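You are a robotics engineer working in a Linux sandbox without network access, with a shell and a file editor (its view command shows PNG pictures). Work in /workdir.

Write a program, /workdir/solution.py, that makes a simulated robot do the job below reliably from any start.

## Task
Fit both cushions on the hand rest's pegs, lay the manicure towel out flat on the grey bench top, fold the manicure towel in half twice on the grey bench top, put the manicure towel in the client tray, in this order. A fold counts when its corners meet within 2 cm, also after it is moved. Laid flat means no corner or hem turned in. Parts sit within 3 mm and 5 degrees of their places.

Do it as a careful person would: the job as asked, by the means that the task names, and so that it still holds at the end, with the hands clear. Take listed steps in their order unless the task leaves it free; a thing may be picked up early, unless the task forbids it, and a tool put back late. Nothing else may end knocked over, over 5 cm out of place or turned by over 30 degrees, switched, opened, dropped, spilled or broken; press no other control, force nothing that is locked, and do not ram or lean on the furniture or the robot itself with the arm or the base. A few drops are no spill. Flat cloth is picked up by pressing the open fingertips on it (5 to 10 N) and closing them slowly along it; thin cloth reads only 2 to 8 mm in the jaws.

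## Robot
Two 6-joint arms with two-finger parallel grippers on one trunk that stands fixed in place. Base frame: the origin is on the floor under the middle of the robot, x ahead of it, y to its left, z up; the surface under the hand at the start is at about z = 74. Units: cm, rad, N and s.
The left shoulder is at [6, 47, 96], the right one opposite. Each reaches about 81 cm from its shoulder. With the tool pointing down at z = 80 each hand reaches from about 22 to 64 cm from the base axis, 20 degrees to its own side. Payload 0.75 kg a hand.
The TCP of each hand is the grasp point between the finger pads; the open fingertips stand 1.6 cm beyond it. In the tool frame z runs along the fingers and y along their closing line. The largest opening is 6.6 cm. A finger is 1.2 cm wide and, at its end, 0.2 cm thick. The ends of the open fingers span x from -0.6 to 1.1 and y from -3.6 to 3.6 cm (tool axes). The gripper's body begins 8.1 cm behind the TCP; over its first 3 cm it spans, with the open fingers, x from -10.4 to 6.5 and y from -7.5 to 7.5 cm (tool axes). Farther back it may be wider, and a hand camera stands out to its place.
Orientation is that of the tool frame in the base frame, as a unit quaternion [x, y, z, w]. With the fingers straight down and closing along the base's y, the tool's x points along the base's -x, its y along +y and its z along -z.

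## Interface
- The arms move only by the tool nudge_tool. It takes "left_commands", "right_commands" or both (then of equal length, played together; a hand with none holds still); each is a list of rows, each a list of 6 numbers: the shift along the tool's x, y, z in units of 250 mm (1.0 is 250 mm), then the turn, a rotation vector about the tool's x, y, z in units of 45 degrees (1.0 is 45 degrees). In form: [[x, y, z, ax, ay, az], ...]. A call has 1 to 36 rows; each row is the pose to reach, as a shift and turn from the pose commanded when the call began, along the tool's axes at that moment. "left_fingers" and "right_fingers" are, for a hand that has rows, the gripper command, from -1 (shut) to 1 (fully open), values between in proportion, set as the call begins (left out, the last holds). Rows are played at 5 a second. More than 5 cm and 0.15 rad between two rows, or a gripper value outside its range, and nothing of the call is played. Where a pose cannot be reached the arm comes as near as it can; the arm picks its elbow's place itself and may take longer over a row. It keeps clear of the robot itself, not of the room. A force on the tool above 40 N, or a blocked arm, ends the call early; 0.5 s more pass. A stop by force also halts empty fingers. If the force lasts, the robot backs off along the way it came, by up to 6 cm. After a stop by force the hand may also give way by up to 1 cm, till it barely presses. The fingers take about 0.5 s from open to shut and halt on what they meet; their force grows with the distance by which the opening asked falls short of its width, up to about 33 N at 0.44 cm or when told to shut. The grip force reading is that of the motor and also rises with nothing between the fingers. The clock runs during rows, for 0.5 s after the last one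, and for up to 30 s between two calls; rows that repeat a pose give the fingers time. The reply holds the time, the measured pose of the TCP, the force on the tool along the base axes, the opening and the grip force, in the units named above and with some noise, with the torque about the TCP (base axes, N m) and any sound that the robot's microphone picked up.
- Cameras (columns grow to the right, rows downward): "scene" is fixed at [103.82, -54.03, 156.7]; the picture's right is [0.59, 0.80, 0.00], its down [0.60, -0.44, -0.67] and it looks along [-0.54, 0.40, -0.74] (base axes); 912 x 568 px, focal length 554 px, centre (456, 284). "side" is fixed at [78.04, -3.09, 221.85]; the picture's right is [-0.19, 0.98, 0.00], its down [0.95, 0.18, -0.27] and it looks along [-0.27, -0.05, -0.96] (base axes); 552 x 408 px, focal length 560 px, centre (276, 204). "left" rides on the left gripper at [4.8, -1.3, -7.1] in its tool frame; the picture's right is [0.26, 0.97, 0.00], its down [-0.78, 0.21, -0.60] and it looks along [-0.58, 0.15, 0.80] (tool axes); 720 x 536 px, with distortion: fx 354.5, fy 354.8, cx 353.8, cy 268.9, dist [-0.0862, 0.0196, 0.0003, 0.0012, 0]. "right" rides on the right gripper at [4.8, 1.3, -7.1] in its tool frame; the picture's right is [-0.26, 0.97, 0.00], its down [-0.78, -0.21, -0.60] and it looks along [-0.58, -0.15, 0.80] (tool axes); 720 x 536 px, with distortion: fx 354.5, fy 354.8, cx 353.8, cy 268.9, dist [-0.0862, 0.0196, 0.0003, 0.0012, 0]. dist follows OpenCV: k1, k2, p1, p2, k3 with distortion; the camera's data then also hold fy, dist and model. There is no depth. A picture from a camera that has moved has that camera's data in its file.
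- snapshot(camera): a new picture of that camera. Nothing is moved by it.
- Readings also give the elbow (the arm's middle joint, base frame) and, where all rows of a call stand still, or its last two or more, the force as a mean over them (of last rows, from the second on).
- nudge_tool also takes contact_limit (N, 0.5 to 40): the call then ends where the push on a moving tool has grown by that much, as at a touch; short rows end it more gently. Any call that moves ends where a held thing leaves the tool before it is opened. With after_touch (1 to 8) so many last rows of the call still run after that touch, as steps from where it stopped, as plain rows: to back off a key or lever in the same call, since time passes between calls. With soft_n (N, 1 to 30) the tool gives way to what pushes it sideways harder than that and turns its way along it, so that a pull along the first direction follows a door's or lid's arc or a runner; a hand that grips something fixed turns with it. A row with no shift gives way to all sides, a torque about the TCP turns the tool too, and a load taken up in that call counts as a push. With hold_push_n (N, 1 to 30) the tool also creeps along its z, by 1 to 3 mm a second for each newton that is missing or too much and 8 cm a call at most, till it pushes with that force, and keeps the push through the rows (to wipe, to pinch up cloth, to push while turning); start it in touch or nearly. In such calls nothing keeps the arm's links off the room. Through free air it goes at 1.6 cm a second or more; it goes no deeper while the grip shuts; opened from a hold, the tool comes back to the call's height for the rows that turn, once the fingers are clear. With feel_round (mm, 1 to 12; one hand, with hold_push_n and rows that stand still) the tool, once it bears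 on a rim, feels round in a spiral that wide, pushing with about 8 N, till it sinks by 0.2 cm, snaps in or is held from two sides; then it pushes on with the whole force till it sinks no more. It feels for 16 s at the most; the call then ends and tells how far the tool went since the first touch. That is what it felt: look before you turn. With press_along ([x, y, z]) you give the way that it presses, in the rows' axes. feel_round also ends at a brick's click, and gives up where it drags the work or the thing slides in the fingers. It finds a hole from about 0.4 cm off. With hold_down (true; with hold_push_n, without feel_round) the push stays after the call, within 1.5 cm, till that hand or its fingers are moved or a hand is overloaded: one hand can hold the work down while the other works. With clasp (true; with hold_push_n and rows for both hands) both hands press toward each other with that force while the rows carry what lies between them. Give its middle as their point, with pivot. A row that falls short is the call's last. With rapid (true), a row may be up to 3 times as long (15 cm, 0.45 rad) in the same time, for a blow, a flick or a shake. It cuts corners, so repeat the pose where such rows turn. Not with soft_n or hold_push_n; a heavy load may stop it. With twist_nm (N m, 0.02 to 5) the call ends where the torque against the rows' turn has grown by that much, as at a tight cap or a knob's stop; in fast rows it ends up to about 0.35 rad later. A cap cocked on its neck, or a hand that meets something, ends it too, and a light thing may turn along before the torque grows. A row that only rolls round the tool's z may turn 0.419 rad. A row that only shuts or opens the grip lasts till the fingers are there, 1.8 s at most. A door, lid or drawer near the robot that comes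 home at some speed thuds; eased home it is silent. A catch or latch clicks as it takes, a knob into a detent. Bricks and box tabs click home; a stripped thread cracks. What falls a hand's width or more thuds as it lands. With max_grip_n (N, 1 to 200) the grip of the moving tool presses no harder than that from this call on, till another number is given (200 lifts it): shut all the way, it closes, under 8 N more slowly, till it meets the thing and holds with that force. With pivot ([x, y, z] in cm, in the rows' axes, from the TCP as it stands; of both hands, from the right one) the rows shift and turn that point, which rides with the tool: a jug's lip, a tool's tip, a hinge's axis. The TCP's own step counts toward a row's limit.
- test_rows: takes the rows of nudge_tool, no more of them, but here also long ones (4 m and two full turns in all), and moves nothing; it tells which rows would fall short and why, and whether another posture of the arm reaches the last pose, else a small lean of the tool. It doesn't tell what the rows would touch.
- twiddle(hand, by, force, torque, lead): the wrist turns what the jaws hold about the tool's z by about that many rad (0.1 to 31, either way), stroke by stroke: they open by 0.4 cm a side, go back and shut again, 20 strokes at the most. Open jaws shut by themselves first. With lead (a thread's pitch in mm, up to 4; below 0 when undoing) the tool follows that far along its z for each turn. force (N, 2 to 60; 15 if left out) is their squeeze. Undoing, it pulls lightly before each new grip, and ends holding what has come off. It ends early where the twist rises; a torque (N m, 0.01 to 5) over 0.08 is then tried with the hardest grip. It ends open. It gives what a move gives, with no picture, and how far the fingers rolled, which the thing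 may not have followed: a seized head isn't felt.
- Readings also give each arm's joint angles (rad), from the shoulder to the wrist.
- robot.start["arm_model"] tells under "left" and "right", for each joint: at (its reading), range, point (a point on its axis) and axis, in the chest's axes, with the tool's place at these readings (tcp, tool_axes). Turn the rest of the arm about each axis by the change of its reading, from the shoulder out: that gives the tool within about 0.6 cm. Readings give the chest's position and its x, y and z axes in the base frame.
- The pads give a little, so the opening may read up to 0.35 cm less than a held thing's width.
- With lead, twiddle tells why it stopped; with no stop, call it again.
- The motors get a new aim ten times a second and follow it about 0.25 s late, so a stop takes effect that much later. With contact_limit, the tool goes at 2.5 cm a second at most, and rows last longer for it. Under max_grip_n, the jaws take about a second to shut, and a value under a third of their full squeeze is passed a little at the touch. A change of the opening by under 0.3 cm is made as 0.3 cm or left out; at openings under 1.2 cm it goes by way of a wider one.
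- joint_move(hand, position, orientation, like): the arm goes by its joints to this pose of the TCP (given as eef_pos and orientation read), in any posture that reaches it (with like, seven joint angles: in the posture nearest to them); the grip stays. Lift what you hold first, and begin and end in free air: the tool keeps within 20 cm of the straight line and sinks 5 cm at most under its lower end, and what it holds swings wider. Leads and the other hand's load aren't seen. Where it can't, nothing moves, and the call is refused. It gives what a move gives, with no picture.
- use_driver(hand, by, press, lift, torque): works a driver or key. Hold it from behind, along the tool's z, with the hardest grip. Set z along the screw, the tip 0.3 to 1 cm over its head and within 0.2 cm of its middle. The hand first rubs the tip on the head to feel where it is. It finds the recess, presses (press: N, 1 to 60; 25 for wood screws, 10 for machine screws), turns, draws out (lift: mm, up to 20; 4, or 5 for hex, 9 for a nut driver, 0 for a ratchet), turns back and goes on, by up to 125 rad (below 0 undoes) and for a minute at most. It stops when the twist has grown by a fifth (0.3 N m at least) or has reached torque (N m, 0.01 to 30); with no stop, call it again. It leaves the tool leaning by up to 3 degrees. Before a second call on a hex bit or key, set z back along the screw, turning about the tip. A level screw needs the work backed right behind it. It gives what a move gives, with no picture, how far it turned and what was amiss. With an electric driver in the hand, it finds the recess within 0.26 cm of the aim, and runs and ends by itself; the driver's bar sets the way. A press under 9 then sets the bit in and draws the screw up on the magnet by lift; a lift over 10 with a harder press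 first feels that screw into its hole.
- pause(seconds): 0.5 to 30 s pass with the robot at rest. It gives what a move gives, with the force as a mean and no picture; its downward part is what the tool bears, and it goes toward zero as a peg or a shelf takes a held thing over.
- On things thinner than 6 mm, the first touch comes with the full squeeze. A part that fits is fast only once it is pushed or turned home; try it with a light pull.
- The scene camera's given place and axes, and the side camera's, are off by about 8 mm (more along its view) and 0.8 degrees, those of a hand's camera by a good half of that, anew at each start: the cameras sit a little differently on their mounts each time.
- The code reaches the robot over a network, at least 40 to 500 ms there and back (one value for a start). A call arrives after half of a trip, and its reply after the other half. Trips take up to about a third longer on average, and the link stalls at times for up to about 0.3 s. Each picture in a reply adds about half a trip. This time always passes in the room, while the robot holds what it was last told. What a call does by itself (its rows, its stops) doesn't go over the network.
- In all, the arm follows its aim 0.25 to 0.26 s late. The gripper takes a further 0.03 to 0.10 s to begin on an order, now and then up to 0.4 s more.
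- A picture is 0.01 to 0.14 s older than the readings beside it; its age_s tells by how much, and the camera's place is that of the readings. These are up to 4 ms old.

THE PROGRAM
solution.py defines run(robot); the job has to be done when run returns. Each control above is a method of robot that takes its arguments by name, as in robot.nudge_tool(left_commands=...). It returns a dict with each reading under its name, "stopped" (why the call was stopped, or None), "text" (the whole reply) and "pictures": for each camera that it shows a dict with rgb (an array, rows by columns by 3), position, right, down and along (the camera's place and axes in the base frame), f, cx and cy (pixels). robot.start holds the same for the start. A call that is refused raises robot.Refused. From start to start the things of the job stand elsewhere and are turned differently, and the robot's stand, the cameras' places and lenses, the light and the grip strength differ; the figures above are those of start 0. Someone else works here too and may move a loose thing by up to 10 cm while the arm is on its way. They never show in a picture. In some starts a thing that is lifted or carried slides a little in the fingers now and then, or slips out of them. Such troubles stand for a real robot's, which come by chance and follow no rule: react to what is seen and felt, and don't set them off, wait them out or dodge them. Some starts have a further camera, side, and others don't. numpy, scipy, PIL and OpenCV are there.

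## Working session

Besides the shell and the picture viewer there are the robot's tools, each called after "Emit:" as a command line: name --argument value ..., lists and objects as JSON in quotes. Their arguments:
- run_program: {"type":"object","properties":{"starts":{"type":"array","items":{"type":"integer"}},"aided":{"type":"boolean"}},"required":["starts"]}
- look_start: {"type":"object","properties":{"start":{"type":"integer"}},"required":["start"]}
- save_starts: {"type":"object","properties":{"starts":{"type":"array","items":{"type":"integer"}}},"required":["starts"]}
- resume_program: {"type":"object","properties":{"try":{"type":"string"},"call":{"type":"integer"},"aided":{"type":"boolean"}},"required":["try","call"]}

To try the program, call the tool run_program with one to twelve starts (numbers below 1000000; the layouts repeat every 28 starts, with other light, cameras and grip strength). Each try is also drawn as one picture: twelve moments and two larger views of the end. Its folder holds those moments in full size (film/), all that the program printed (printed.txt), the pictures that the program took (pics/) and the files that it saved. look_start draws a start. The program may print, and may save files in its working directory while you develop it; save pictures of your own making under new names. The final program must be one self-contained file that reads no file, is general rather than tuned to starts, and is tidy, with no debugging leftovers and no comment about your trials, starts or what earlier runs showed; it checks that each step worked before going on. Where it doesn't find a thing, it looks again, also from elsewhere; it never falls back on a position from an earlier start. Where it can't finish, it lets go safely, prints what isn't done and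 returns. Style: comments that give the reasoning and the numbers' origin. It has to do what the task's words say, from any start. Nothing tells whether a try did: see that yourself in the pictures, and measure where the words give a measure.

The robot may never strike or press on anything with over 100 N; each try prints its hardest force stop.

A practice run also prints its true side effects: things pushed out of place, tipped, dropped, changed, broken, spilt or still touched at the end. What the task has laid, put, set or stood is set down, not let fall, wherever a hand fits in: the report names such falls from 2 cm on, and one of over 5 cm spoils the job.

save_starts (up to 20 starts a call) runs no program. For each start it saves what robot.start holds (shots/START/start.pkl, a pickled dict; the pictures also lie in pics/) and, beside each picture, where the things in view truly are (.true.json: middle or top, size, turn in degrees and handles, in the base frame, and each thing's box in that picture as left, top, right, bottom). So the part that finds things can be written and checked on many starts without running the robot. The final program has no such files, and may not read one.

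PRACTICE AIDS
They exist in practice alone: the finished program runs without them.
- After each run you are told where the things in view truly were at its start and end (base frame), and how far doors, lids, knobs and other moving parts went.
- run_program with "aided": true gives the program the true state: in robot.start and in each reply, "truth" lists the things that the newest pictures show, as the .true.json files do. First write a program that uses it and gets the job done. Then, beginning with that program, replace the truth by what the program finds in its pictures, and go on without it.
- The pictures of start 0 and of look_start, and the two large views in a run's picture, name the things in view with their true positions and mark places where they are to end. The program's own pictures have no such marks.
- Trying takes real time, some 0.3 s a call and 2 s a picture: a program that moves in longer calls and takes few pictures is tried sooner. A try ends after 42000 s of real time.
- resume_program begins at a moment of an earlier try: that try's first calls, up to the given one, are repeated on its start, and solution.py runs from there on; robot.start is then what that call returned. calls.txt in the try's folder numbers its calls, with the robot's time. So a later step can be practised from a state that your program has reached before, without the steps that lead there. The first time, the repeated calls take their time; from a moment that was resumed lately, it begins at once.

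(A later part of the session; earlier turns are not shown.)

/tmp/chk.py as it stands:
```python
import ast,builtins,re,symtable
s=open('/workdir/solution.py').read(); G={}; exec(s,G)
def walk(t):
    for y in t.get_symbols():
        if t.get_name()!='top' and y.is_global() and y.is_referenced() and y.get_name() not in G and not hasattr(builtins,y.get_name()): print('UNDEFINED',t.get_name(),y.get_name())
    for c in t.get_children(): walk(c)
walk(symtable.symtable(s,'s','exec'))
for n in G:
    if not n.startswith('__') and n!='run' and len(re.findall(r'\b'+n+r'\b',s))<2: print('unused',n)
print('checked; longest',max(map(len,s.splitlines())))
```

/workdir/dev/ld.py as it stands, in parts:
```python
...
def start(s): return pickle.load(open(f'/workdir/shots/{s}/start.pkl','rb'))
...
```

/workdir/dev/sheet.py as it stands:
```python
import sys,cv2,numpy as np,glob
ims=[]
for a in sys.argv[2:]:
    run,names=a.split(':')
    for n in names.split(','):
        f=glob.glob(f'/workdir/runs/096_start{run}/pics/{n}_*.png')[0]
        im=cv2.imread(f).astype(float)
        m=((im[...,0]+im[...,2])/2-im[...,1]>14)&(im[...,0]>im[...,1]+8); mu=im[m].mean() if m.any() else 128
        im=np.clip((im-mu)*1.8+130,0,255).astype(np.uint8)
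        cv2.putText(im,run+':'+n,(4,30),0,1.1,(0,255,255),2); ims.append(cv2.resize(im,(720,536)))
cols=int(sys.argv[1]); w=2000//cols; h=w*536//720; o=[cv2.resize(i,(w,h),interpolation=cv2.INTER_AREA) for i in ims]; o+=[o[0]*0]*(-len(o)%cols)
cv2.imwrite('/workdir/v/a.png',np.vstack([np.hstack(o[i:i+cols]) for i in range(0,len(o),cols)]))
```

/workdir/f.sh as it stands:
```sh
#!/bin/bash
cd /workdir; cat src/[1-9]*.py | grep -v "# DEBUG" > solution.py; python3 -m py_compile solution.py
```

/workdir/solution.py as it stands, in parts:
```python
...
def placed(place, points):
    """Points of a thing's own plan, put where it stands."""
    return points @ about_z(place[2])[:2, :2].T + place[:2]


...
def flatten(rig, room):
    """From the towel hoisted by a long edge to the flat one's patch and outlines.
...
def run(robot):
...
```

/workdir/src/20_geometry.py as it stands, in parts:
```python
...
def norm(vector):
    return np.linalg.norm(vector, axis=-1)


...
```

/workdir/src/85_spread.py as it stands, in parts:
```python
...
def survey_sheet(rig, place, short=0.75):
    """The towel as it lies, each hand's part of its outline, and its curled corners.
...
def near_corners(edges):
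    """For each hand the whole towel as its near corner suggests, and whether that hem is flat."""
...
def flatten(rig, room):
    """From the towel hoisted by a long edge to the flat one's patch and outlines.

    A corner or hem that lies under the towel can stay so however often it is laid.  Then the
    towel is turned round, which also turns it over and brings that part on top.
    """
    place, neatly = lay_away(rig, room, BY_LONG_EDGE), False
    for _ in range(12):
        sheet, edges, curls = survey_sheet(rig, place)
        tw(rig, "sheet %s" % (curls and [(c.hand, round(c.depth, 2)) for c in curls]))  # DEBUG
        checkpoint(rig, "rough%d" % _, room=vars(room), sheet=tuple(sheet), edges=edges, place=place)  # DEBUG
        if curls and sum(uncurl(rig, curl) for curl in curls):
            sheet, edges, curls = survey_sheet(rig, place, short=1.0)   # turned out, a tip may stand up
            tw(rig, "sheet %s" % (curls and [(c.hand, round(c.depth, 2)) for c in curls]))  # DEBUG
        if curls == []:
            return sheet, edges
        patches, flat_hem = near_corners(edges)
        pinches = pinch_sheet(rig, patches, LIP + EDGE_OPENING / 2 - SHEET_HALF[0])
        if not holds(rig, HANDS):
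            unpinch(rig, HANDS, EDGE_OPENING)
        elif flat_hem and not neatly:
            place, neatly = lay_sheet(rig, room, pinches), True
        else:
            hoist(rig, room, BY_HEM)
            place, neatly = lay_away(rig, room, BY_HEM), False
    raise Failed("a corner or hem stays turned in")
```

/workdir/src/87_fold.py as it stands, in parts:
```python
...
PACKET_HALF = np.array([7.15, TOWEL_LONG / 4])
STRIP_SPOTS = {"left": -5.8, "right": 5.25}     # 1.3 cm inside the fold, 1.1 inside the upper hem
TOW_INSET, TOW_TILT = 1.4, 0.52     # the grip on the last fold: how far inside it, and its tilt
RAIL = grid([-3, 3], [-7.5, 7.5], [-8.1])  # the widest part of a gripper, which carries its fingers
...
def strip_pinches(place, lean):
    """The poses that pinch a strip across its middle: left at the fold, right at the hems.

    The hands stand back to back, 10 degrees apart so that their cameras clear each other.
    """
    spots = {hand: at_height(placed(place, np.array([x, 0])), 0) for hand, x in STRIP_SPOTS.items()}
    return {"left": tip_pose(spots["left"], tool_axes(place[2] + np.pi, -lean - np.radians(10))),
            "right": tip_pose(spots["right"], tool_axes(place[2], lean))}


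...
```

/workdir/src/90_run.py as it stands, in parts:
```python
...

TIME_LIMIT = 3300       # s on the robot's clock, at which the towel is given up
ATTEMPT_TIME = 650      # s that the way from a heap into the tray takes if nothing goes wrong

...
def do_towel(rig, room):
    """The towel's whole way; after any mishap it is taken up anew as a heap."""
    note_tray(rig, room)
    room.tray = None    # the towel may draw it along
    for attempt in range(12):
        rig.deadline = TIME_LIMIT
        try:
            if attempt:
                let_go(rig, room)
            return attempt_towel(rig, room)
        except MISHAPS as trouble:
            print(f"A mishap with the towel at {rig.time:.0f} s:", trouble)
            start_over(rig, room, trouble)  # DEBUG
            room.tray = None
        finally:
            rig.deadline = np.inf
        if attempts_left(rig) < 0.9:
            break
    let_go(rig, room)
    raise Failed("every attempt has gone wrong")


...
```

View /workdir/v/b1.png

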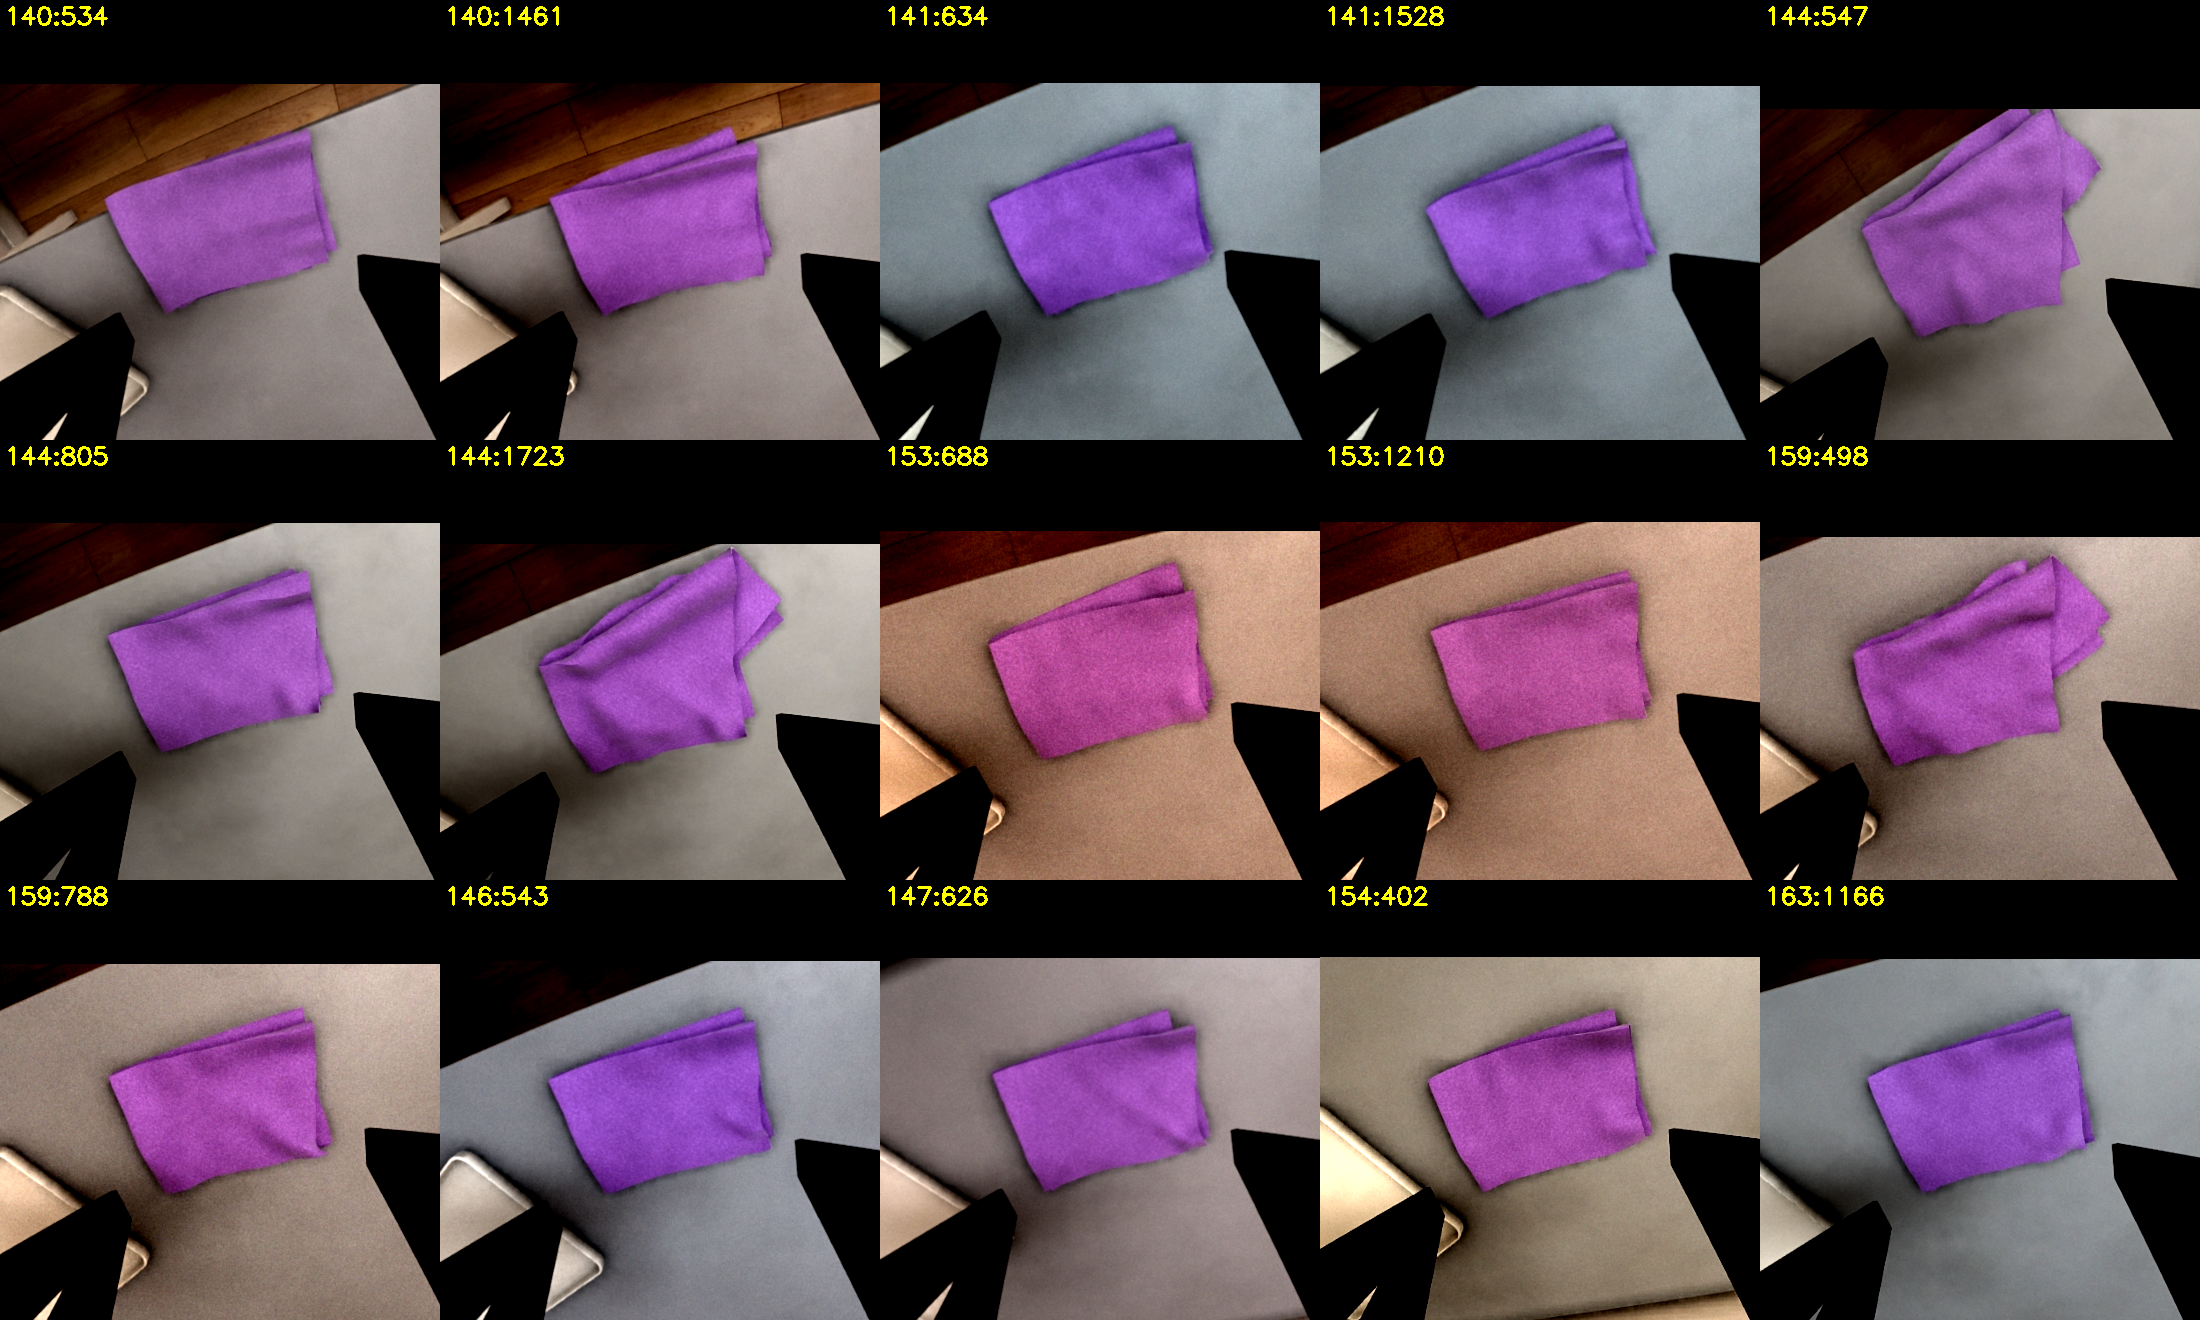

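View /workdir/v/b2.png

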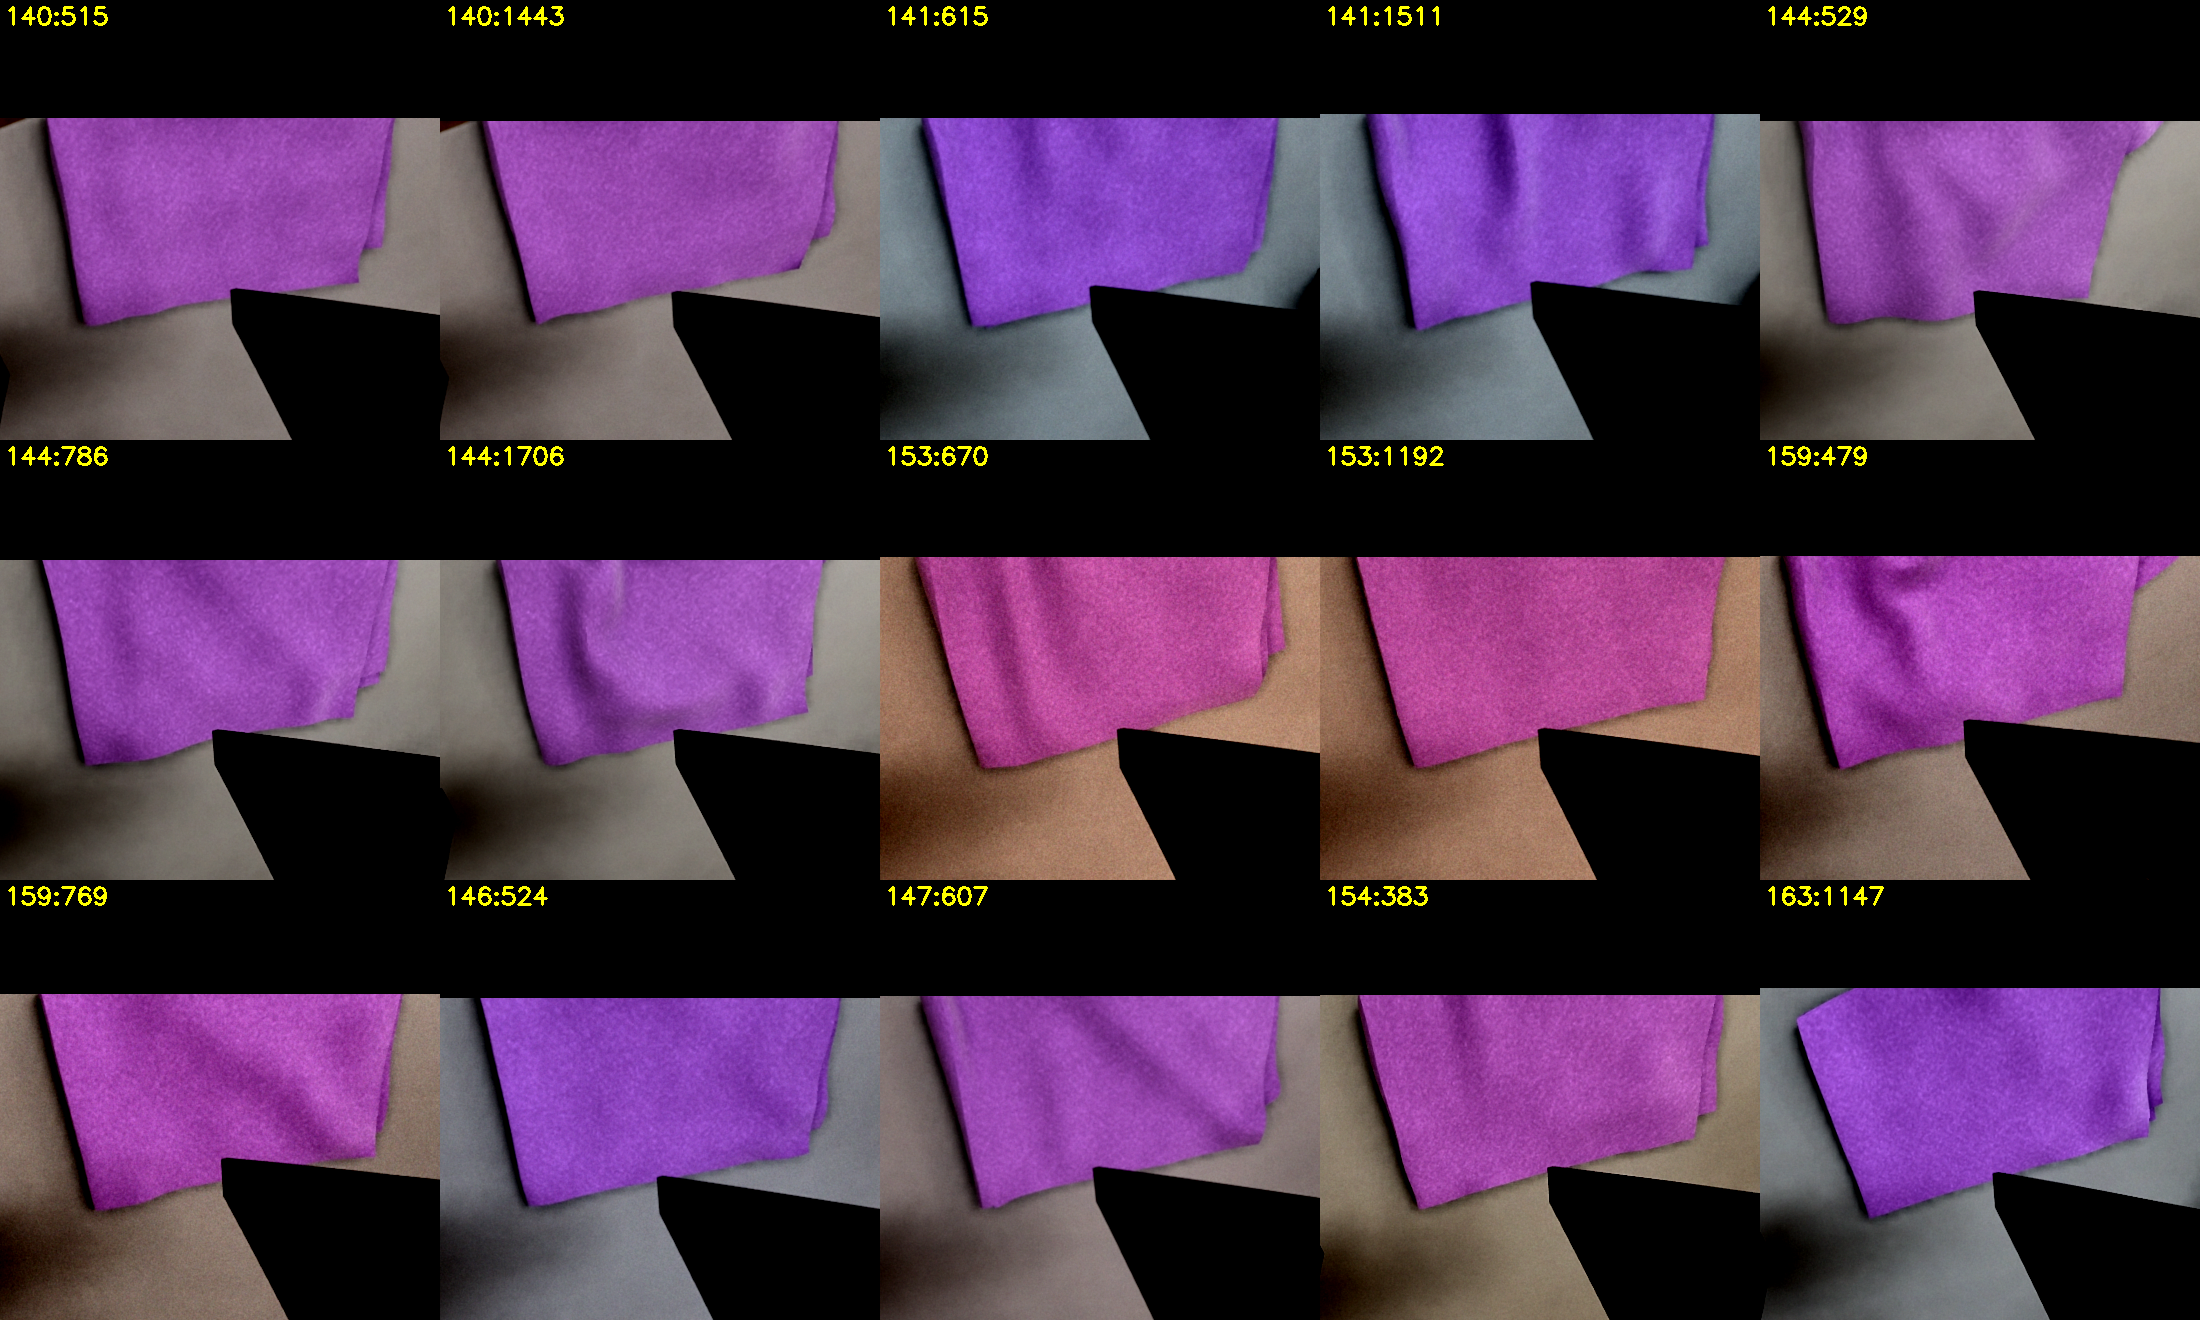

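```bash
cd /workdir; cp -r src old/src_096; cmp solution.py old/solution_batch2.py && echo same-as-tested; python3 - <<'E'
def sub(p,a,b):
    s=open(p).read(); assert s.count(a)==1,(p,a,s.count(a)); open(p,'w').write(s.replace(a,b))
sub('src/87_fold.py','''STRIP_SPOTS = {"left": -5.8, "right": 5.25}     # 1.3 cm inside the fold, 1.1 inside the upper hem
''','''# The strip is pinched 1.3 cm inside its fold and 1.1 inside its upper hem.  Its upper half tends
# to land 0.5 cm toward the open side; a pinch line skewed by 0.15 cm in 11 turns it back as far.
STRIP_SPOTS = {"left": np.array([-5.8, 0]), "right": np.array([5.25, -0.15])}
''')
sub('src/87_fold.py','''placed(place, np.array([x, 0])), 0) for hand, x in STRIP_SPOTS.items()}''','''placed(place, spot), 0) for hand, spot in STRIP_SPOTS.items()}''')
sub('src/85_spread.py','''    towel is turned round, which also turns it over and brings that part on top.
''','''    towel is turned round, which also turns it over and brings that part on top.  What has
    outlasted three such rounds of two lays is caught in the pinches, and needs a new start.
'''.replace("is caught in the pinches, and needs a new start","seldom yields to more; it is better taken up anew"))
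sub('src/85_spread.py','''    for _ in range(12):
        sheet, edges, curls = survey_sheet(rig, place)''','''    for lays_left in range(6, -1, -1):
        sheet, edges, curls = survey_sheet(rig, place)''')
sub('src/85_spread.py','''        patches, flat_hem = near_corners(edges)
''','''        if not lays_left:
            break
        patches, flat_hem = near_corners(edges)
''')
sub('src/90_run.py','''TIME_LIMIT = 3300       # s on the robot's clock, at which the towel is given up
''','''# The job may last 42000 s of real time, and a second on the robot's clock takes up to 7 of those.
TIME_LIMIT = 5600       # s on the robot's clock, at which the towel is given up
''')
sub('src/90_run.py','for attempt in range(12):','for attempt in range(20):')
E
./f.sh; diff old/solution_batch2.py solution.py; grep -n "STRIP_SPOTS" solution.py; python3 /tmp/chk.py; for s in 4 0 14 1 7 10; do (timeout 100 python3 /tmp/mock4.py $s > /tmp/n$s.txt 2>&1 &) ; done; sleep 2; while pgrep -f mock4.py >/dev/null; do sleep 1; done; for s in 4 0 14 1 7 10; do echo == $s; grep -v "Pinching\|Folded\|In the tray" /tmp/n$s.txt | head -30; done; for s in 4 0 14 1; do diff /tmp/o$s.txt /tmp/n$s.txt | head -40; done
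```

```text
same-as-tested
2087c2087,2088
<     towel is turned round, which also turns it over and brings that part on top.
---
>     towel is turned round, which also turns it over and brings that part on top.  What has
>     outlasted three such rounds of two lays seldom yields to more; it is better taken up anew.
2090c2091
<     for _ in range(12):
---
>     for lays_left in range(6, -1, -1):
2095a2097,2098
>         if not lays_left:
>             break
2120c2123,2125
< STRIP_SPOTS = {"left": -5.8, "right": 5.25}     # 1.3 cm inside the fold, 1.1 inside the upper hem
---
> # The strip is pinched 1.3 cm inside its fold and 1.1 inside its upper hem.  Its upper half tends
> # to land 0.5 cm toward the open side; a pinch line skewed by 0.15 cm in 11 turns it back as far.
> STRIP_SPOTS = {"left": np.array([-5.8, 0]), "right": np.array([5.25, -0.15])}
2162c2167
<     spots = {hand: at_height(placed(place, np.array([x, 0])), 0) for hand, x in STRIP_SPOTS.items()}
---
>     spots = {hand: at_height(placed(place, spot), 0) for hand, spot in STRIP_SPOTS.items()}
2382c2387,2388
< TIME_LIMIT = 3300       # s on the robot's clock, at which the towel is given up
---
> # The job may last 42000 s of real time, and a second on the robot's clock takes up to 7 of those.
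> TIME_LIMIT = 5600       # s on the robot's clock, at which the towel is given up
2423c2429
<     for attempt in range(12):
---
>     for attempt in range(20):
2125:STRIP_SPOTS = {"left": np.array([-5.8, 0]), "right": np.array([5.25, -0.15])}
2167:    spots = {hand: at_height(placed(place, spot), 0) for hand, spot in STRIP_SPOTS.items()}
checked; longest 114
== 4
A mishap with the towel at 686 s: forced
4 right x0 29 yb -20 ok sim 1363 calls 680 cpu 7
     0.28 rest left lay<shake_out<lay_away
     0.57 rest left release<lay_away<flatten
     0.66 rest left bear<rock<press
     -0.03 hands press<pinch_layers<pinch_strip
== 0
A mishap with the towel at 650 s: forced
0 right x0 34 yb -10 ok sim 1336 calls 672 cpu 5
     -0.15 ease left bear<rock<press
     0.06 hands press<pinch_layers<pinch_strip
     0.02 hands settle<press<pinch_layers
     -0.17 ease right lay<second_fold<attempt_towel
== 14
A mishap with the towel at 622 s: forced
14 right x0 14 yb -5 ok sim 1280 calls 640 cpu 5
     0.06 rest left lay_sheet<flatten<attempt_towel
     0.06 hands press<pinch_layers<pinch_strip
     0.01 hands settle<press<pinch_layers
== 1
A mishap with the towel at 673 s: forced
1 right x0 24 yb -15 ok sim 1340 calls 661 cpu 6
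     -0.08 ease left settle<press<pinch_strip
     -0.29 ease left press<pinch_strip<second_fold
     -0.55 ease left bear<press<pinch_strip
     -0.56 ease left bear<rock<press
     -0.15 ease right settle<press<pinch_layers
     -0.25 ease right press<pinch_layers<pinch_strip
     -0.50 ease right bear<press<pinch_layers
     -0.57 ease right bear<rock<press
     -0.37 ease left pinch_layers<pinch_strip<second_fold
     -0.43 ease right pinch_layers<pinch_strip<second_fold
     -0.43 ease right bear<relieve<hover
     -0.22 ease right hover<pinch_layers<pinch_strip
     -0.37 ease left shut<pinch_layers<pinch_strip
     -0.22 ease right shut<pinch_layers<pinch_strip
     -0.22 ease right bear<unpinch<pinch_strip
     -0.22 ease right unpinch<pinch_strip<second_fold
     -0.18 hands settle<press<pinch_layers
     -0.21 hands press<pinch_layers<pinch_strip
     -0.13 ease left lift_fold<second_fold<attempt_towel
     -0.13 ease right lift_fold<second_fold<attempt_towel
== 7
A mishap with the towel at 670 s: forced
7 right x0 19 yb -10 ok sim 1355 calls 675 cpu 5
     -0.15 hands press<pinch_layers<pinch_strip
== 10
A mishap with the towel at 629 s: forced
10 right x0 24 yb -5 ok sim 1287 calls 645 cpu 5
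     0.06 hands press<pinch_layers<pinch_strip
     0.01 hands settle<press<pinch_layers
10c10
< 0 right x0 34 yb -10 ok sim 1336 calls 672 cpu 6
---
> 0 right x0 34 yb -10 ok sim 1336 calls 672 cpu 5
10c10
< 1 right x0 24 yb -15 ok sim 1340 calls 661 cpu 7
---
> 1 right x0 24 yb -15 ok sim 1340 calls 661 cpu 6
15,18c15,18
<      -0.18 ease right settle<press<pinch_layers
<      -0.28 ease right press<pinch_layers<pinch_strip
<      -0.54 ease right bear<press<pinch_layers
<      -0.61 ease right bear<rock<press
---
>      -0.15 ease right settle<press<pinch_layers
>      -0.25 ease right press<pinch_layers<pinch_strip
>      -0.50 ease right bear<press<pinch_layers
>      -0.57 ease right bear<rock<press
20,22c20,22
<      -0.46 ease right pinch_layers<pinch_strip<second_fold
<      -0.46 ease right bear<relieve<hover
<      -0.26 ease right hover<pinch_layers<pinch_strip
---
>      -0.43 ease right pinch_layers<pinch_strip<second_fold
>      -0.43 ease right bear<relieve<hover
>      -0.22 ease right hover<pinch_layers<pinch_strip
24,28c24,28
<      -0.26 ease right shut<pinch_layers<pinch_strip
<      -0.26 ease right bear<unpinch<pinch_strip
<      -0.26 ease right unpinch<pinch_strip<second_fold
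<      -0.15 hands settle<press<pinch_layers
<      -0.18 hands press<pinch_layers<pinch_strip
---
>      -0.22 ease right shut<pinch_layers<pinch_strip
>      -0.22 ease right bear<unpinch<pinch_strip
>      -0.22 ease right unpinch<pinch_strip<second_fold
>      -0.18 hands settle<press<pinch_layers
>      -0.21 hands press<pinch_layers<pinch_strip
30c30
<      -0.16 ease right lift_fold<second_fold<attempt_towel
---
>      -0.13 ease right lift_fold<second_fold<attempt_towel
```

```bash
cd /workdir; python3 - <<'E'
import numpy as np, itertools
C={140:[[40.7,-36.1,75.1],[40.3,-36.9,75.1],[41.1,-36.1,74.5],[42.4,-34.5,75.1]],141:[[40.2,-51.8,76.0],[40.4,-52.3,74.5],[41.2,-51.1,74.8],[41.8,-50.5,76.3]],
146:[[70.2,-34.0,75.9],[70.6,-33.8,74.5],[70.5,-33.6,74.7],[70.6,-33.4,74.8]],147:[[41.8,-38.2,75.6],[41.3,-38.6,74.5],[41.2,-38.7,74.6],[41.2,-38.4,74.7]],
154:[[30.7,-37.8,74.6],[31.0,-37.2,75.0],[30.3,-37.8,74.9],[30.3,-38.3,74.8]],159:[[40.4,-30.1,74.7],[40.4,-30.6,75.0],[41.1,-29.9,76.4],[40.5,-30.1,74.5]],163:[[33.3,-37.2,75.0],[33.3,-38.2,75.4],[34.0,-37.3,75.5],[33.4,-37.3,74.8]]}
for s,c in C.items():
    c=np.array(c); print(s,*['%.2f'%max(np.linalg.norm((a-b)[:k]) for a,b in itertools.combinations(c,2)) for k in (2,3)])
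# cushions against the rest (middle, turn)
R={140:([59.2,24.2],-91,[[59.3,28.8],[59.2,19.8]]),141:([49.1,19.4],-89,[[49.0,23.9],[49.2,14.9]]),144:([54.1,14.3],-90,[[54.1,18.8],[54.1,9.8]]),146:([54,29.5],-90,[[54.1,34],[54,25]]),147:([44.2,24.3],-90,[[44.2,28.8],[44.2,19.8]]),150:([49,29.5],-90,[[49,34],[49,25]]),153:([53.9,24.6],-91,[[53.9,29.1],[53.9,20.1]]),154:([39,29.7],-91,[[39.1,34.1],[39,25.2]]),159:([49.2,24.5],-91,[[49.3,29],[49.1,20]]),163:([49.1,19.4],-90,[[49.1,23.9],[49.1,14.9]])}
for s,(m,a,cs) in R.items():
    d=np.array([np.cos(np.radians(a)),np.sin(np.radians(a))]); print(s,[round(float(np.linalg.norm(np.array(c)-(m+k*4.5*d))),2) for c,k in zip(cs,(-1,1))])
import cv2,glob
ims=[]
for s in (146,147,154,159,163,140,141,144,150,153):
    f=sorted(glob.glob(f'runs/096_start{s}/film/*.png'))[-1]; im=cv2.resize(cv2.imread(f),(500,312)); cv2.putText(im,str(s),(4,28),0,1,(0,255,255),2); ims.append(im)
ims+=[ims[0]*0]*2
cv2.imwrite('v/a.png',np.vstack([np.hstack(ims[i:i+4]) for i in (0,4,8)])); print(f)
E
```

```text
140 3.19 3.19
141 2.28 2.91
146 0.72 1.47
147 0.78 1.27
154 1.30 1.32
159 0.99 2.00
163 1.14 1.14
140 [0.1, 0.13]
141 [0.02, 0.02]
144 [0.0, 0.0]
146 [0.1, 0.0]
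147 [0.0, 0.0]
150 [0.0, 0.0]
153 [0.08, 0.08]
154 [0.1, 0.08]
159 [0.02, 0.02]
163 [0.0, 0.0]
runs/096_start153/film/11_3203s.png
```

View /workdir/v/a.png

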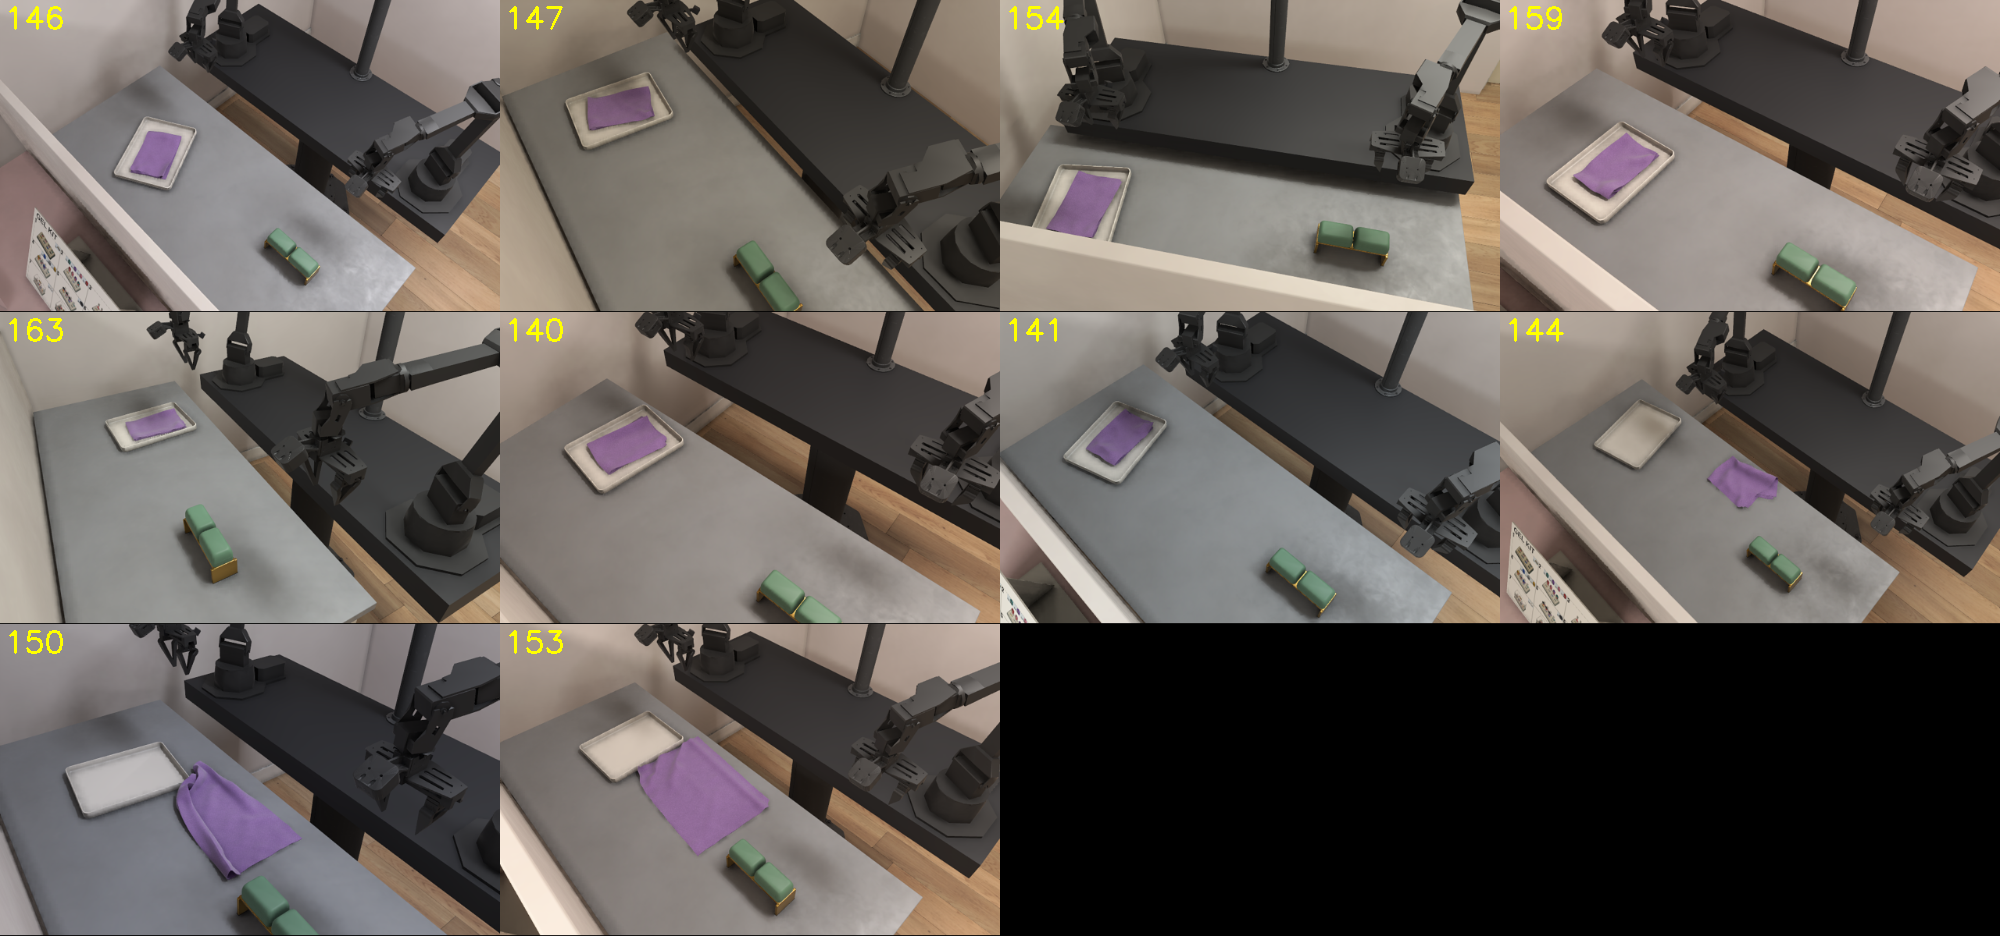

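```bash
cd /workdir; python3 - <<'E'
import glob,os,subprocess
args=[]
for s,last in ((146,475),(147,561),(154,338),(159,721),(163,1101)):
    P=sorted((int(os.path.basename(f).split('_')[0]),os.path.basename(f).split('_')[1][:-4]) for f in glob.glob(f'runs/096_start{s}/pics/*.png'))
    pairs=[P[i][0] for i in range(len(P)-1) if P[i][1]=='left' and P[i+1][1]=='right' and P[i+1][0]==P[i][0]+1]
    p=pairs[pairs.index(last)-1]; args.append(f'{s}:{p},{p+1}')
subprocess.run(['python3','dev/sheet.py','4']+args)
# the flatten loop with stubs: never flat, flat at the last look, flat at once
import solution as S, numpy as np
for flat_at in (99,7,1):
    n={'look':0,'lay':0}
    def survey(rig,place,short=0.75):
        n['look']+=1; return 'sheet','edges',[] if n['look']>=flat_at else None
    def lay(*a): n['lay']+=1; return np.zeros(3)
    S.survey_sheet=survey; S.lay_away=S.lay_sheet=lay; S.near_corners=lambda e:({},True); S.pinch_sheet=lambda *a:{}; S.holds=lambda *a:True; S.hoist=lambda *a:0
    try: r=S.flatten(None,None)
    except S.Failed as e: r=e
    print(flat_at,n,r)
E
grep -n "DEBUG\|open(\|pickle\|truth\|log(\"\|tw(rig\|checkpoint" solution.py; grep -n "^import\|^from" solution.py
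```

```text
99 {'look': 7, 'lay': 7} a corner or hem stays turned in
7 {'look': 7, 'lay': 7} ('sheet', 'edges')
1 {'look': 1, 'lay': 1} ('sheet', 'edges')
5:from collections import namedtuple
6:from itertools import chain
8:import cv2
9:import numpy as np
10:from scipy.ndimage import distance_transform_edt, gaussian_filter1d, map_coordinates
11:from scipy.spatial.transform import Rotation
```

View /workdir/v/a.png

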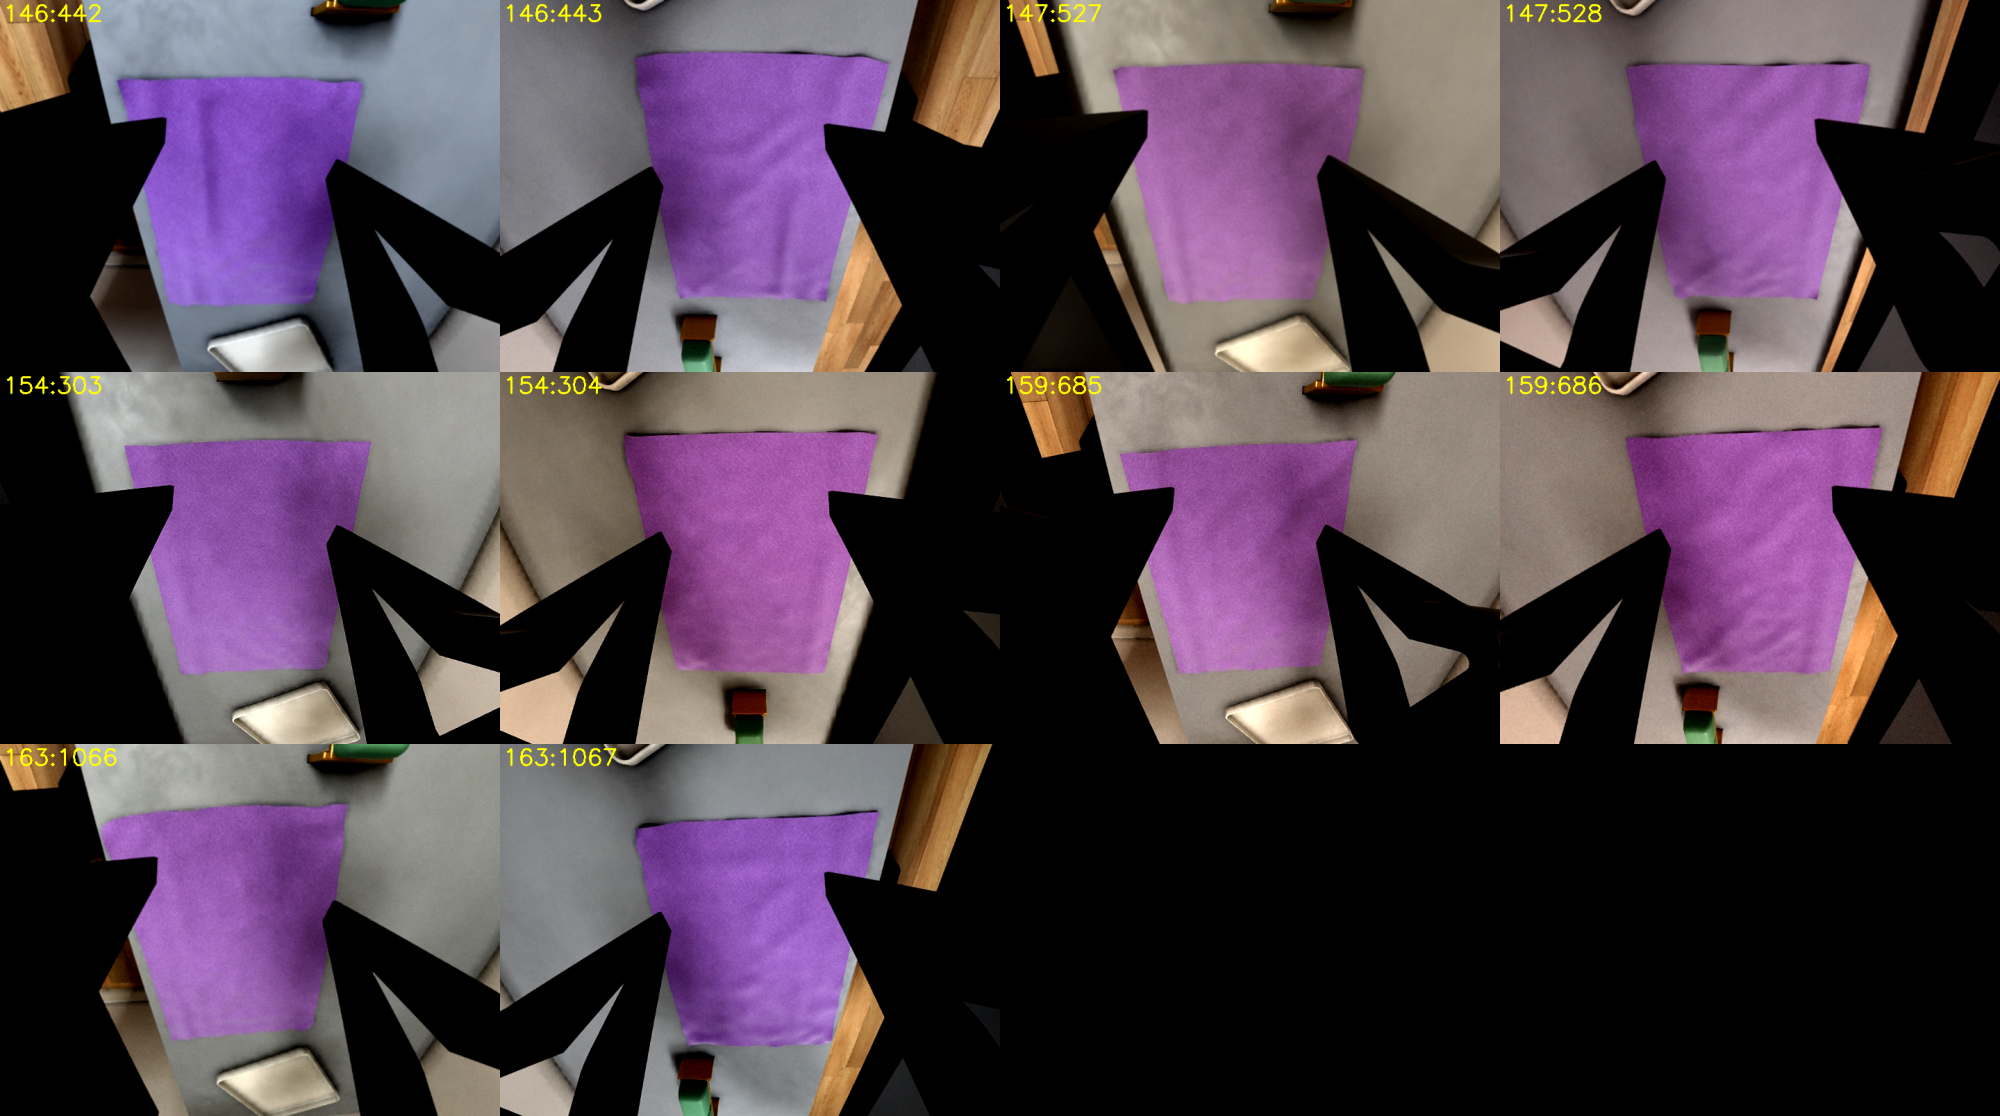

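```bash
cd /workdir; python3 - <<'E'
import cv2,glob,numpy as np
o=[]
for n,(x,y) in ((1010,(150,110)),(1050,(150,110)),(1066,(150,110)),(1067,(540,420)),(1101,(330,130))):
    im=cv2.imread(glob.glob(f'runs/096_start163/pics/{n}_*.png')[0]).astype(float)
    c=im[max(y-75,0):y+75,x-75:x+75]; c=np.clip((c-c.mean())*2+130,0,255).astype(np.uint8)
    c=cv2.resize(c,(420,420),interpolation=cv2.INTER_CUBIC); cv2.putText(c,str(n),(4,28),0,1,(0,255,255),2); o.append(c)
cv2.imwrite('v/a.png',np.hstack(o))
E
```

```text
(no output)
```

View /workdir/v/a.png

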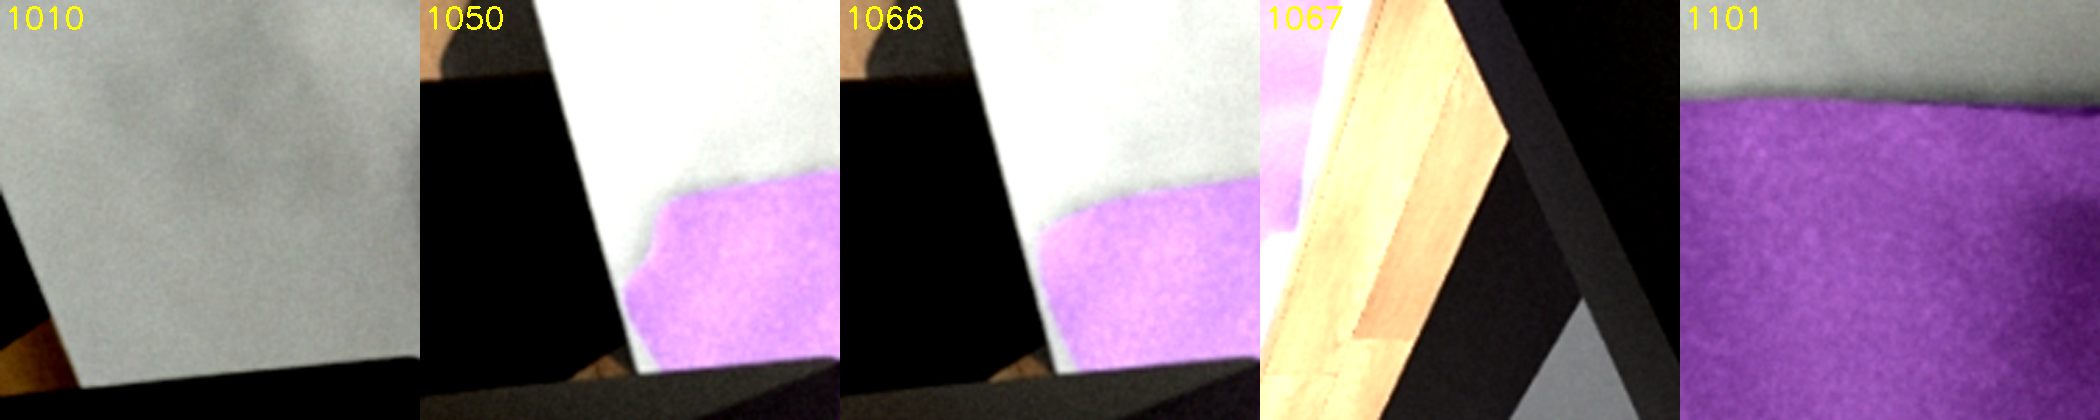

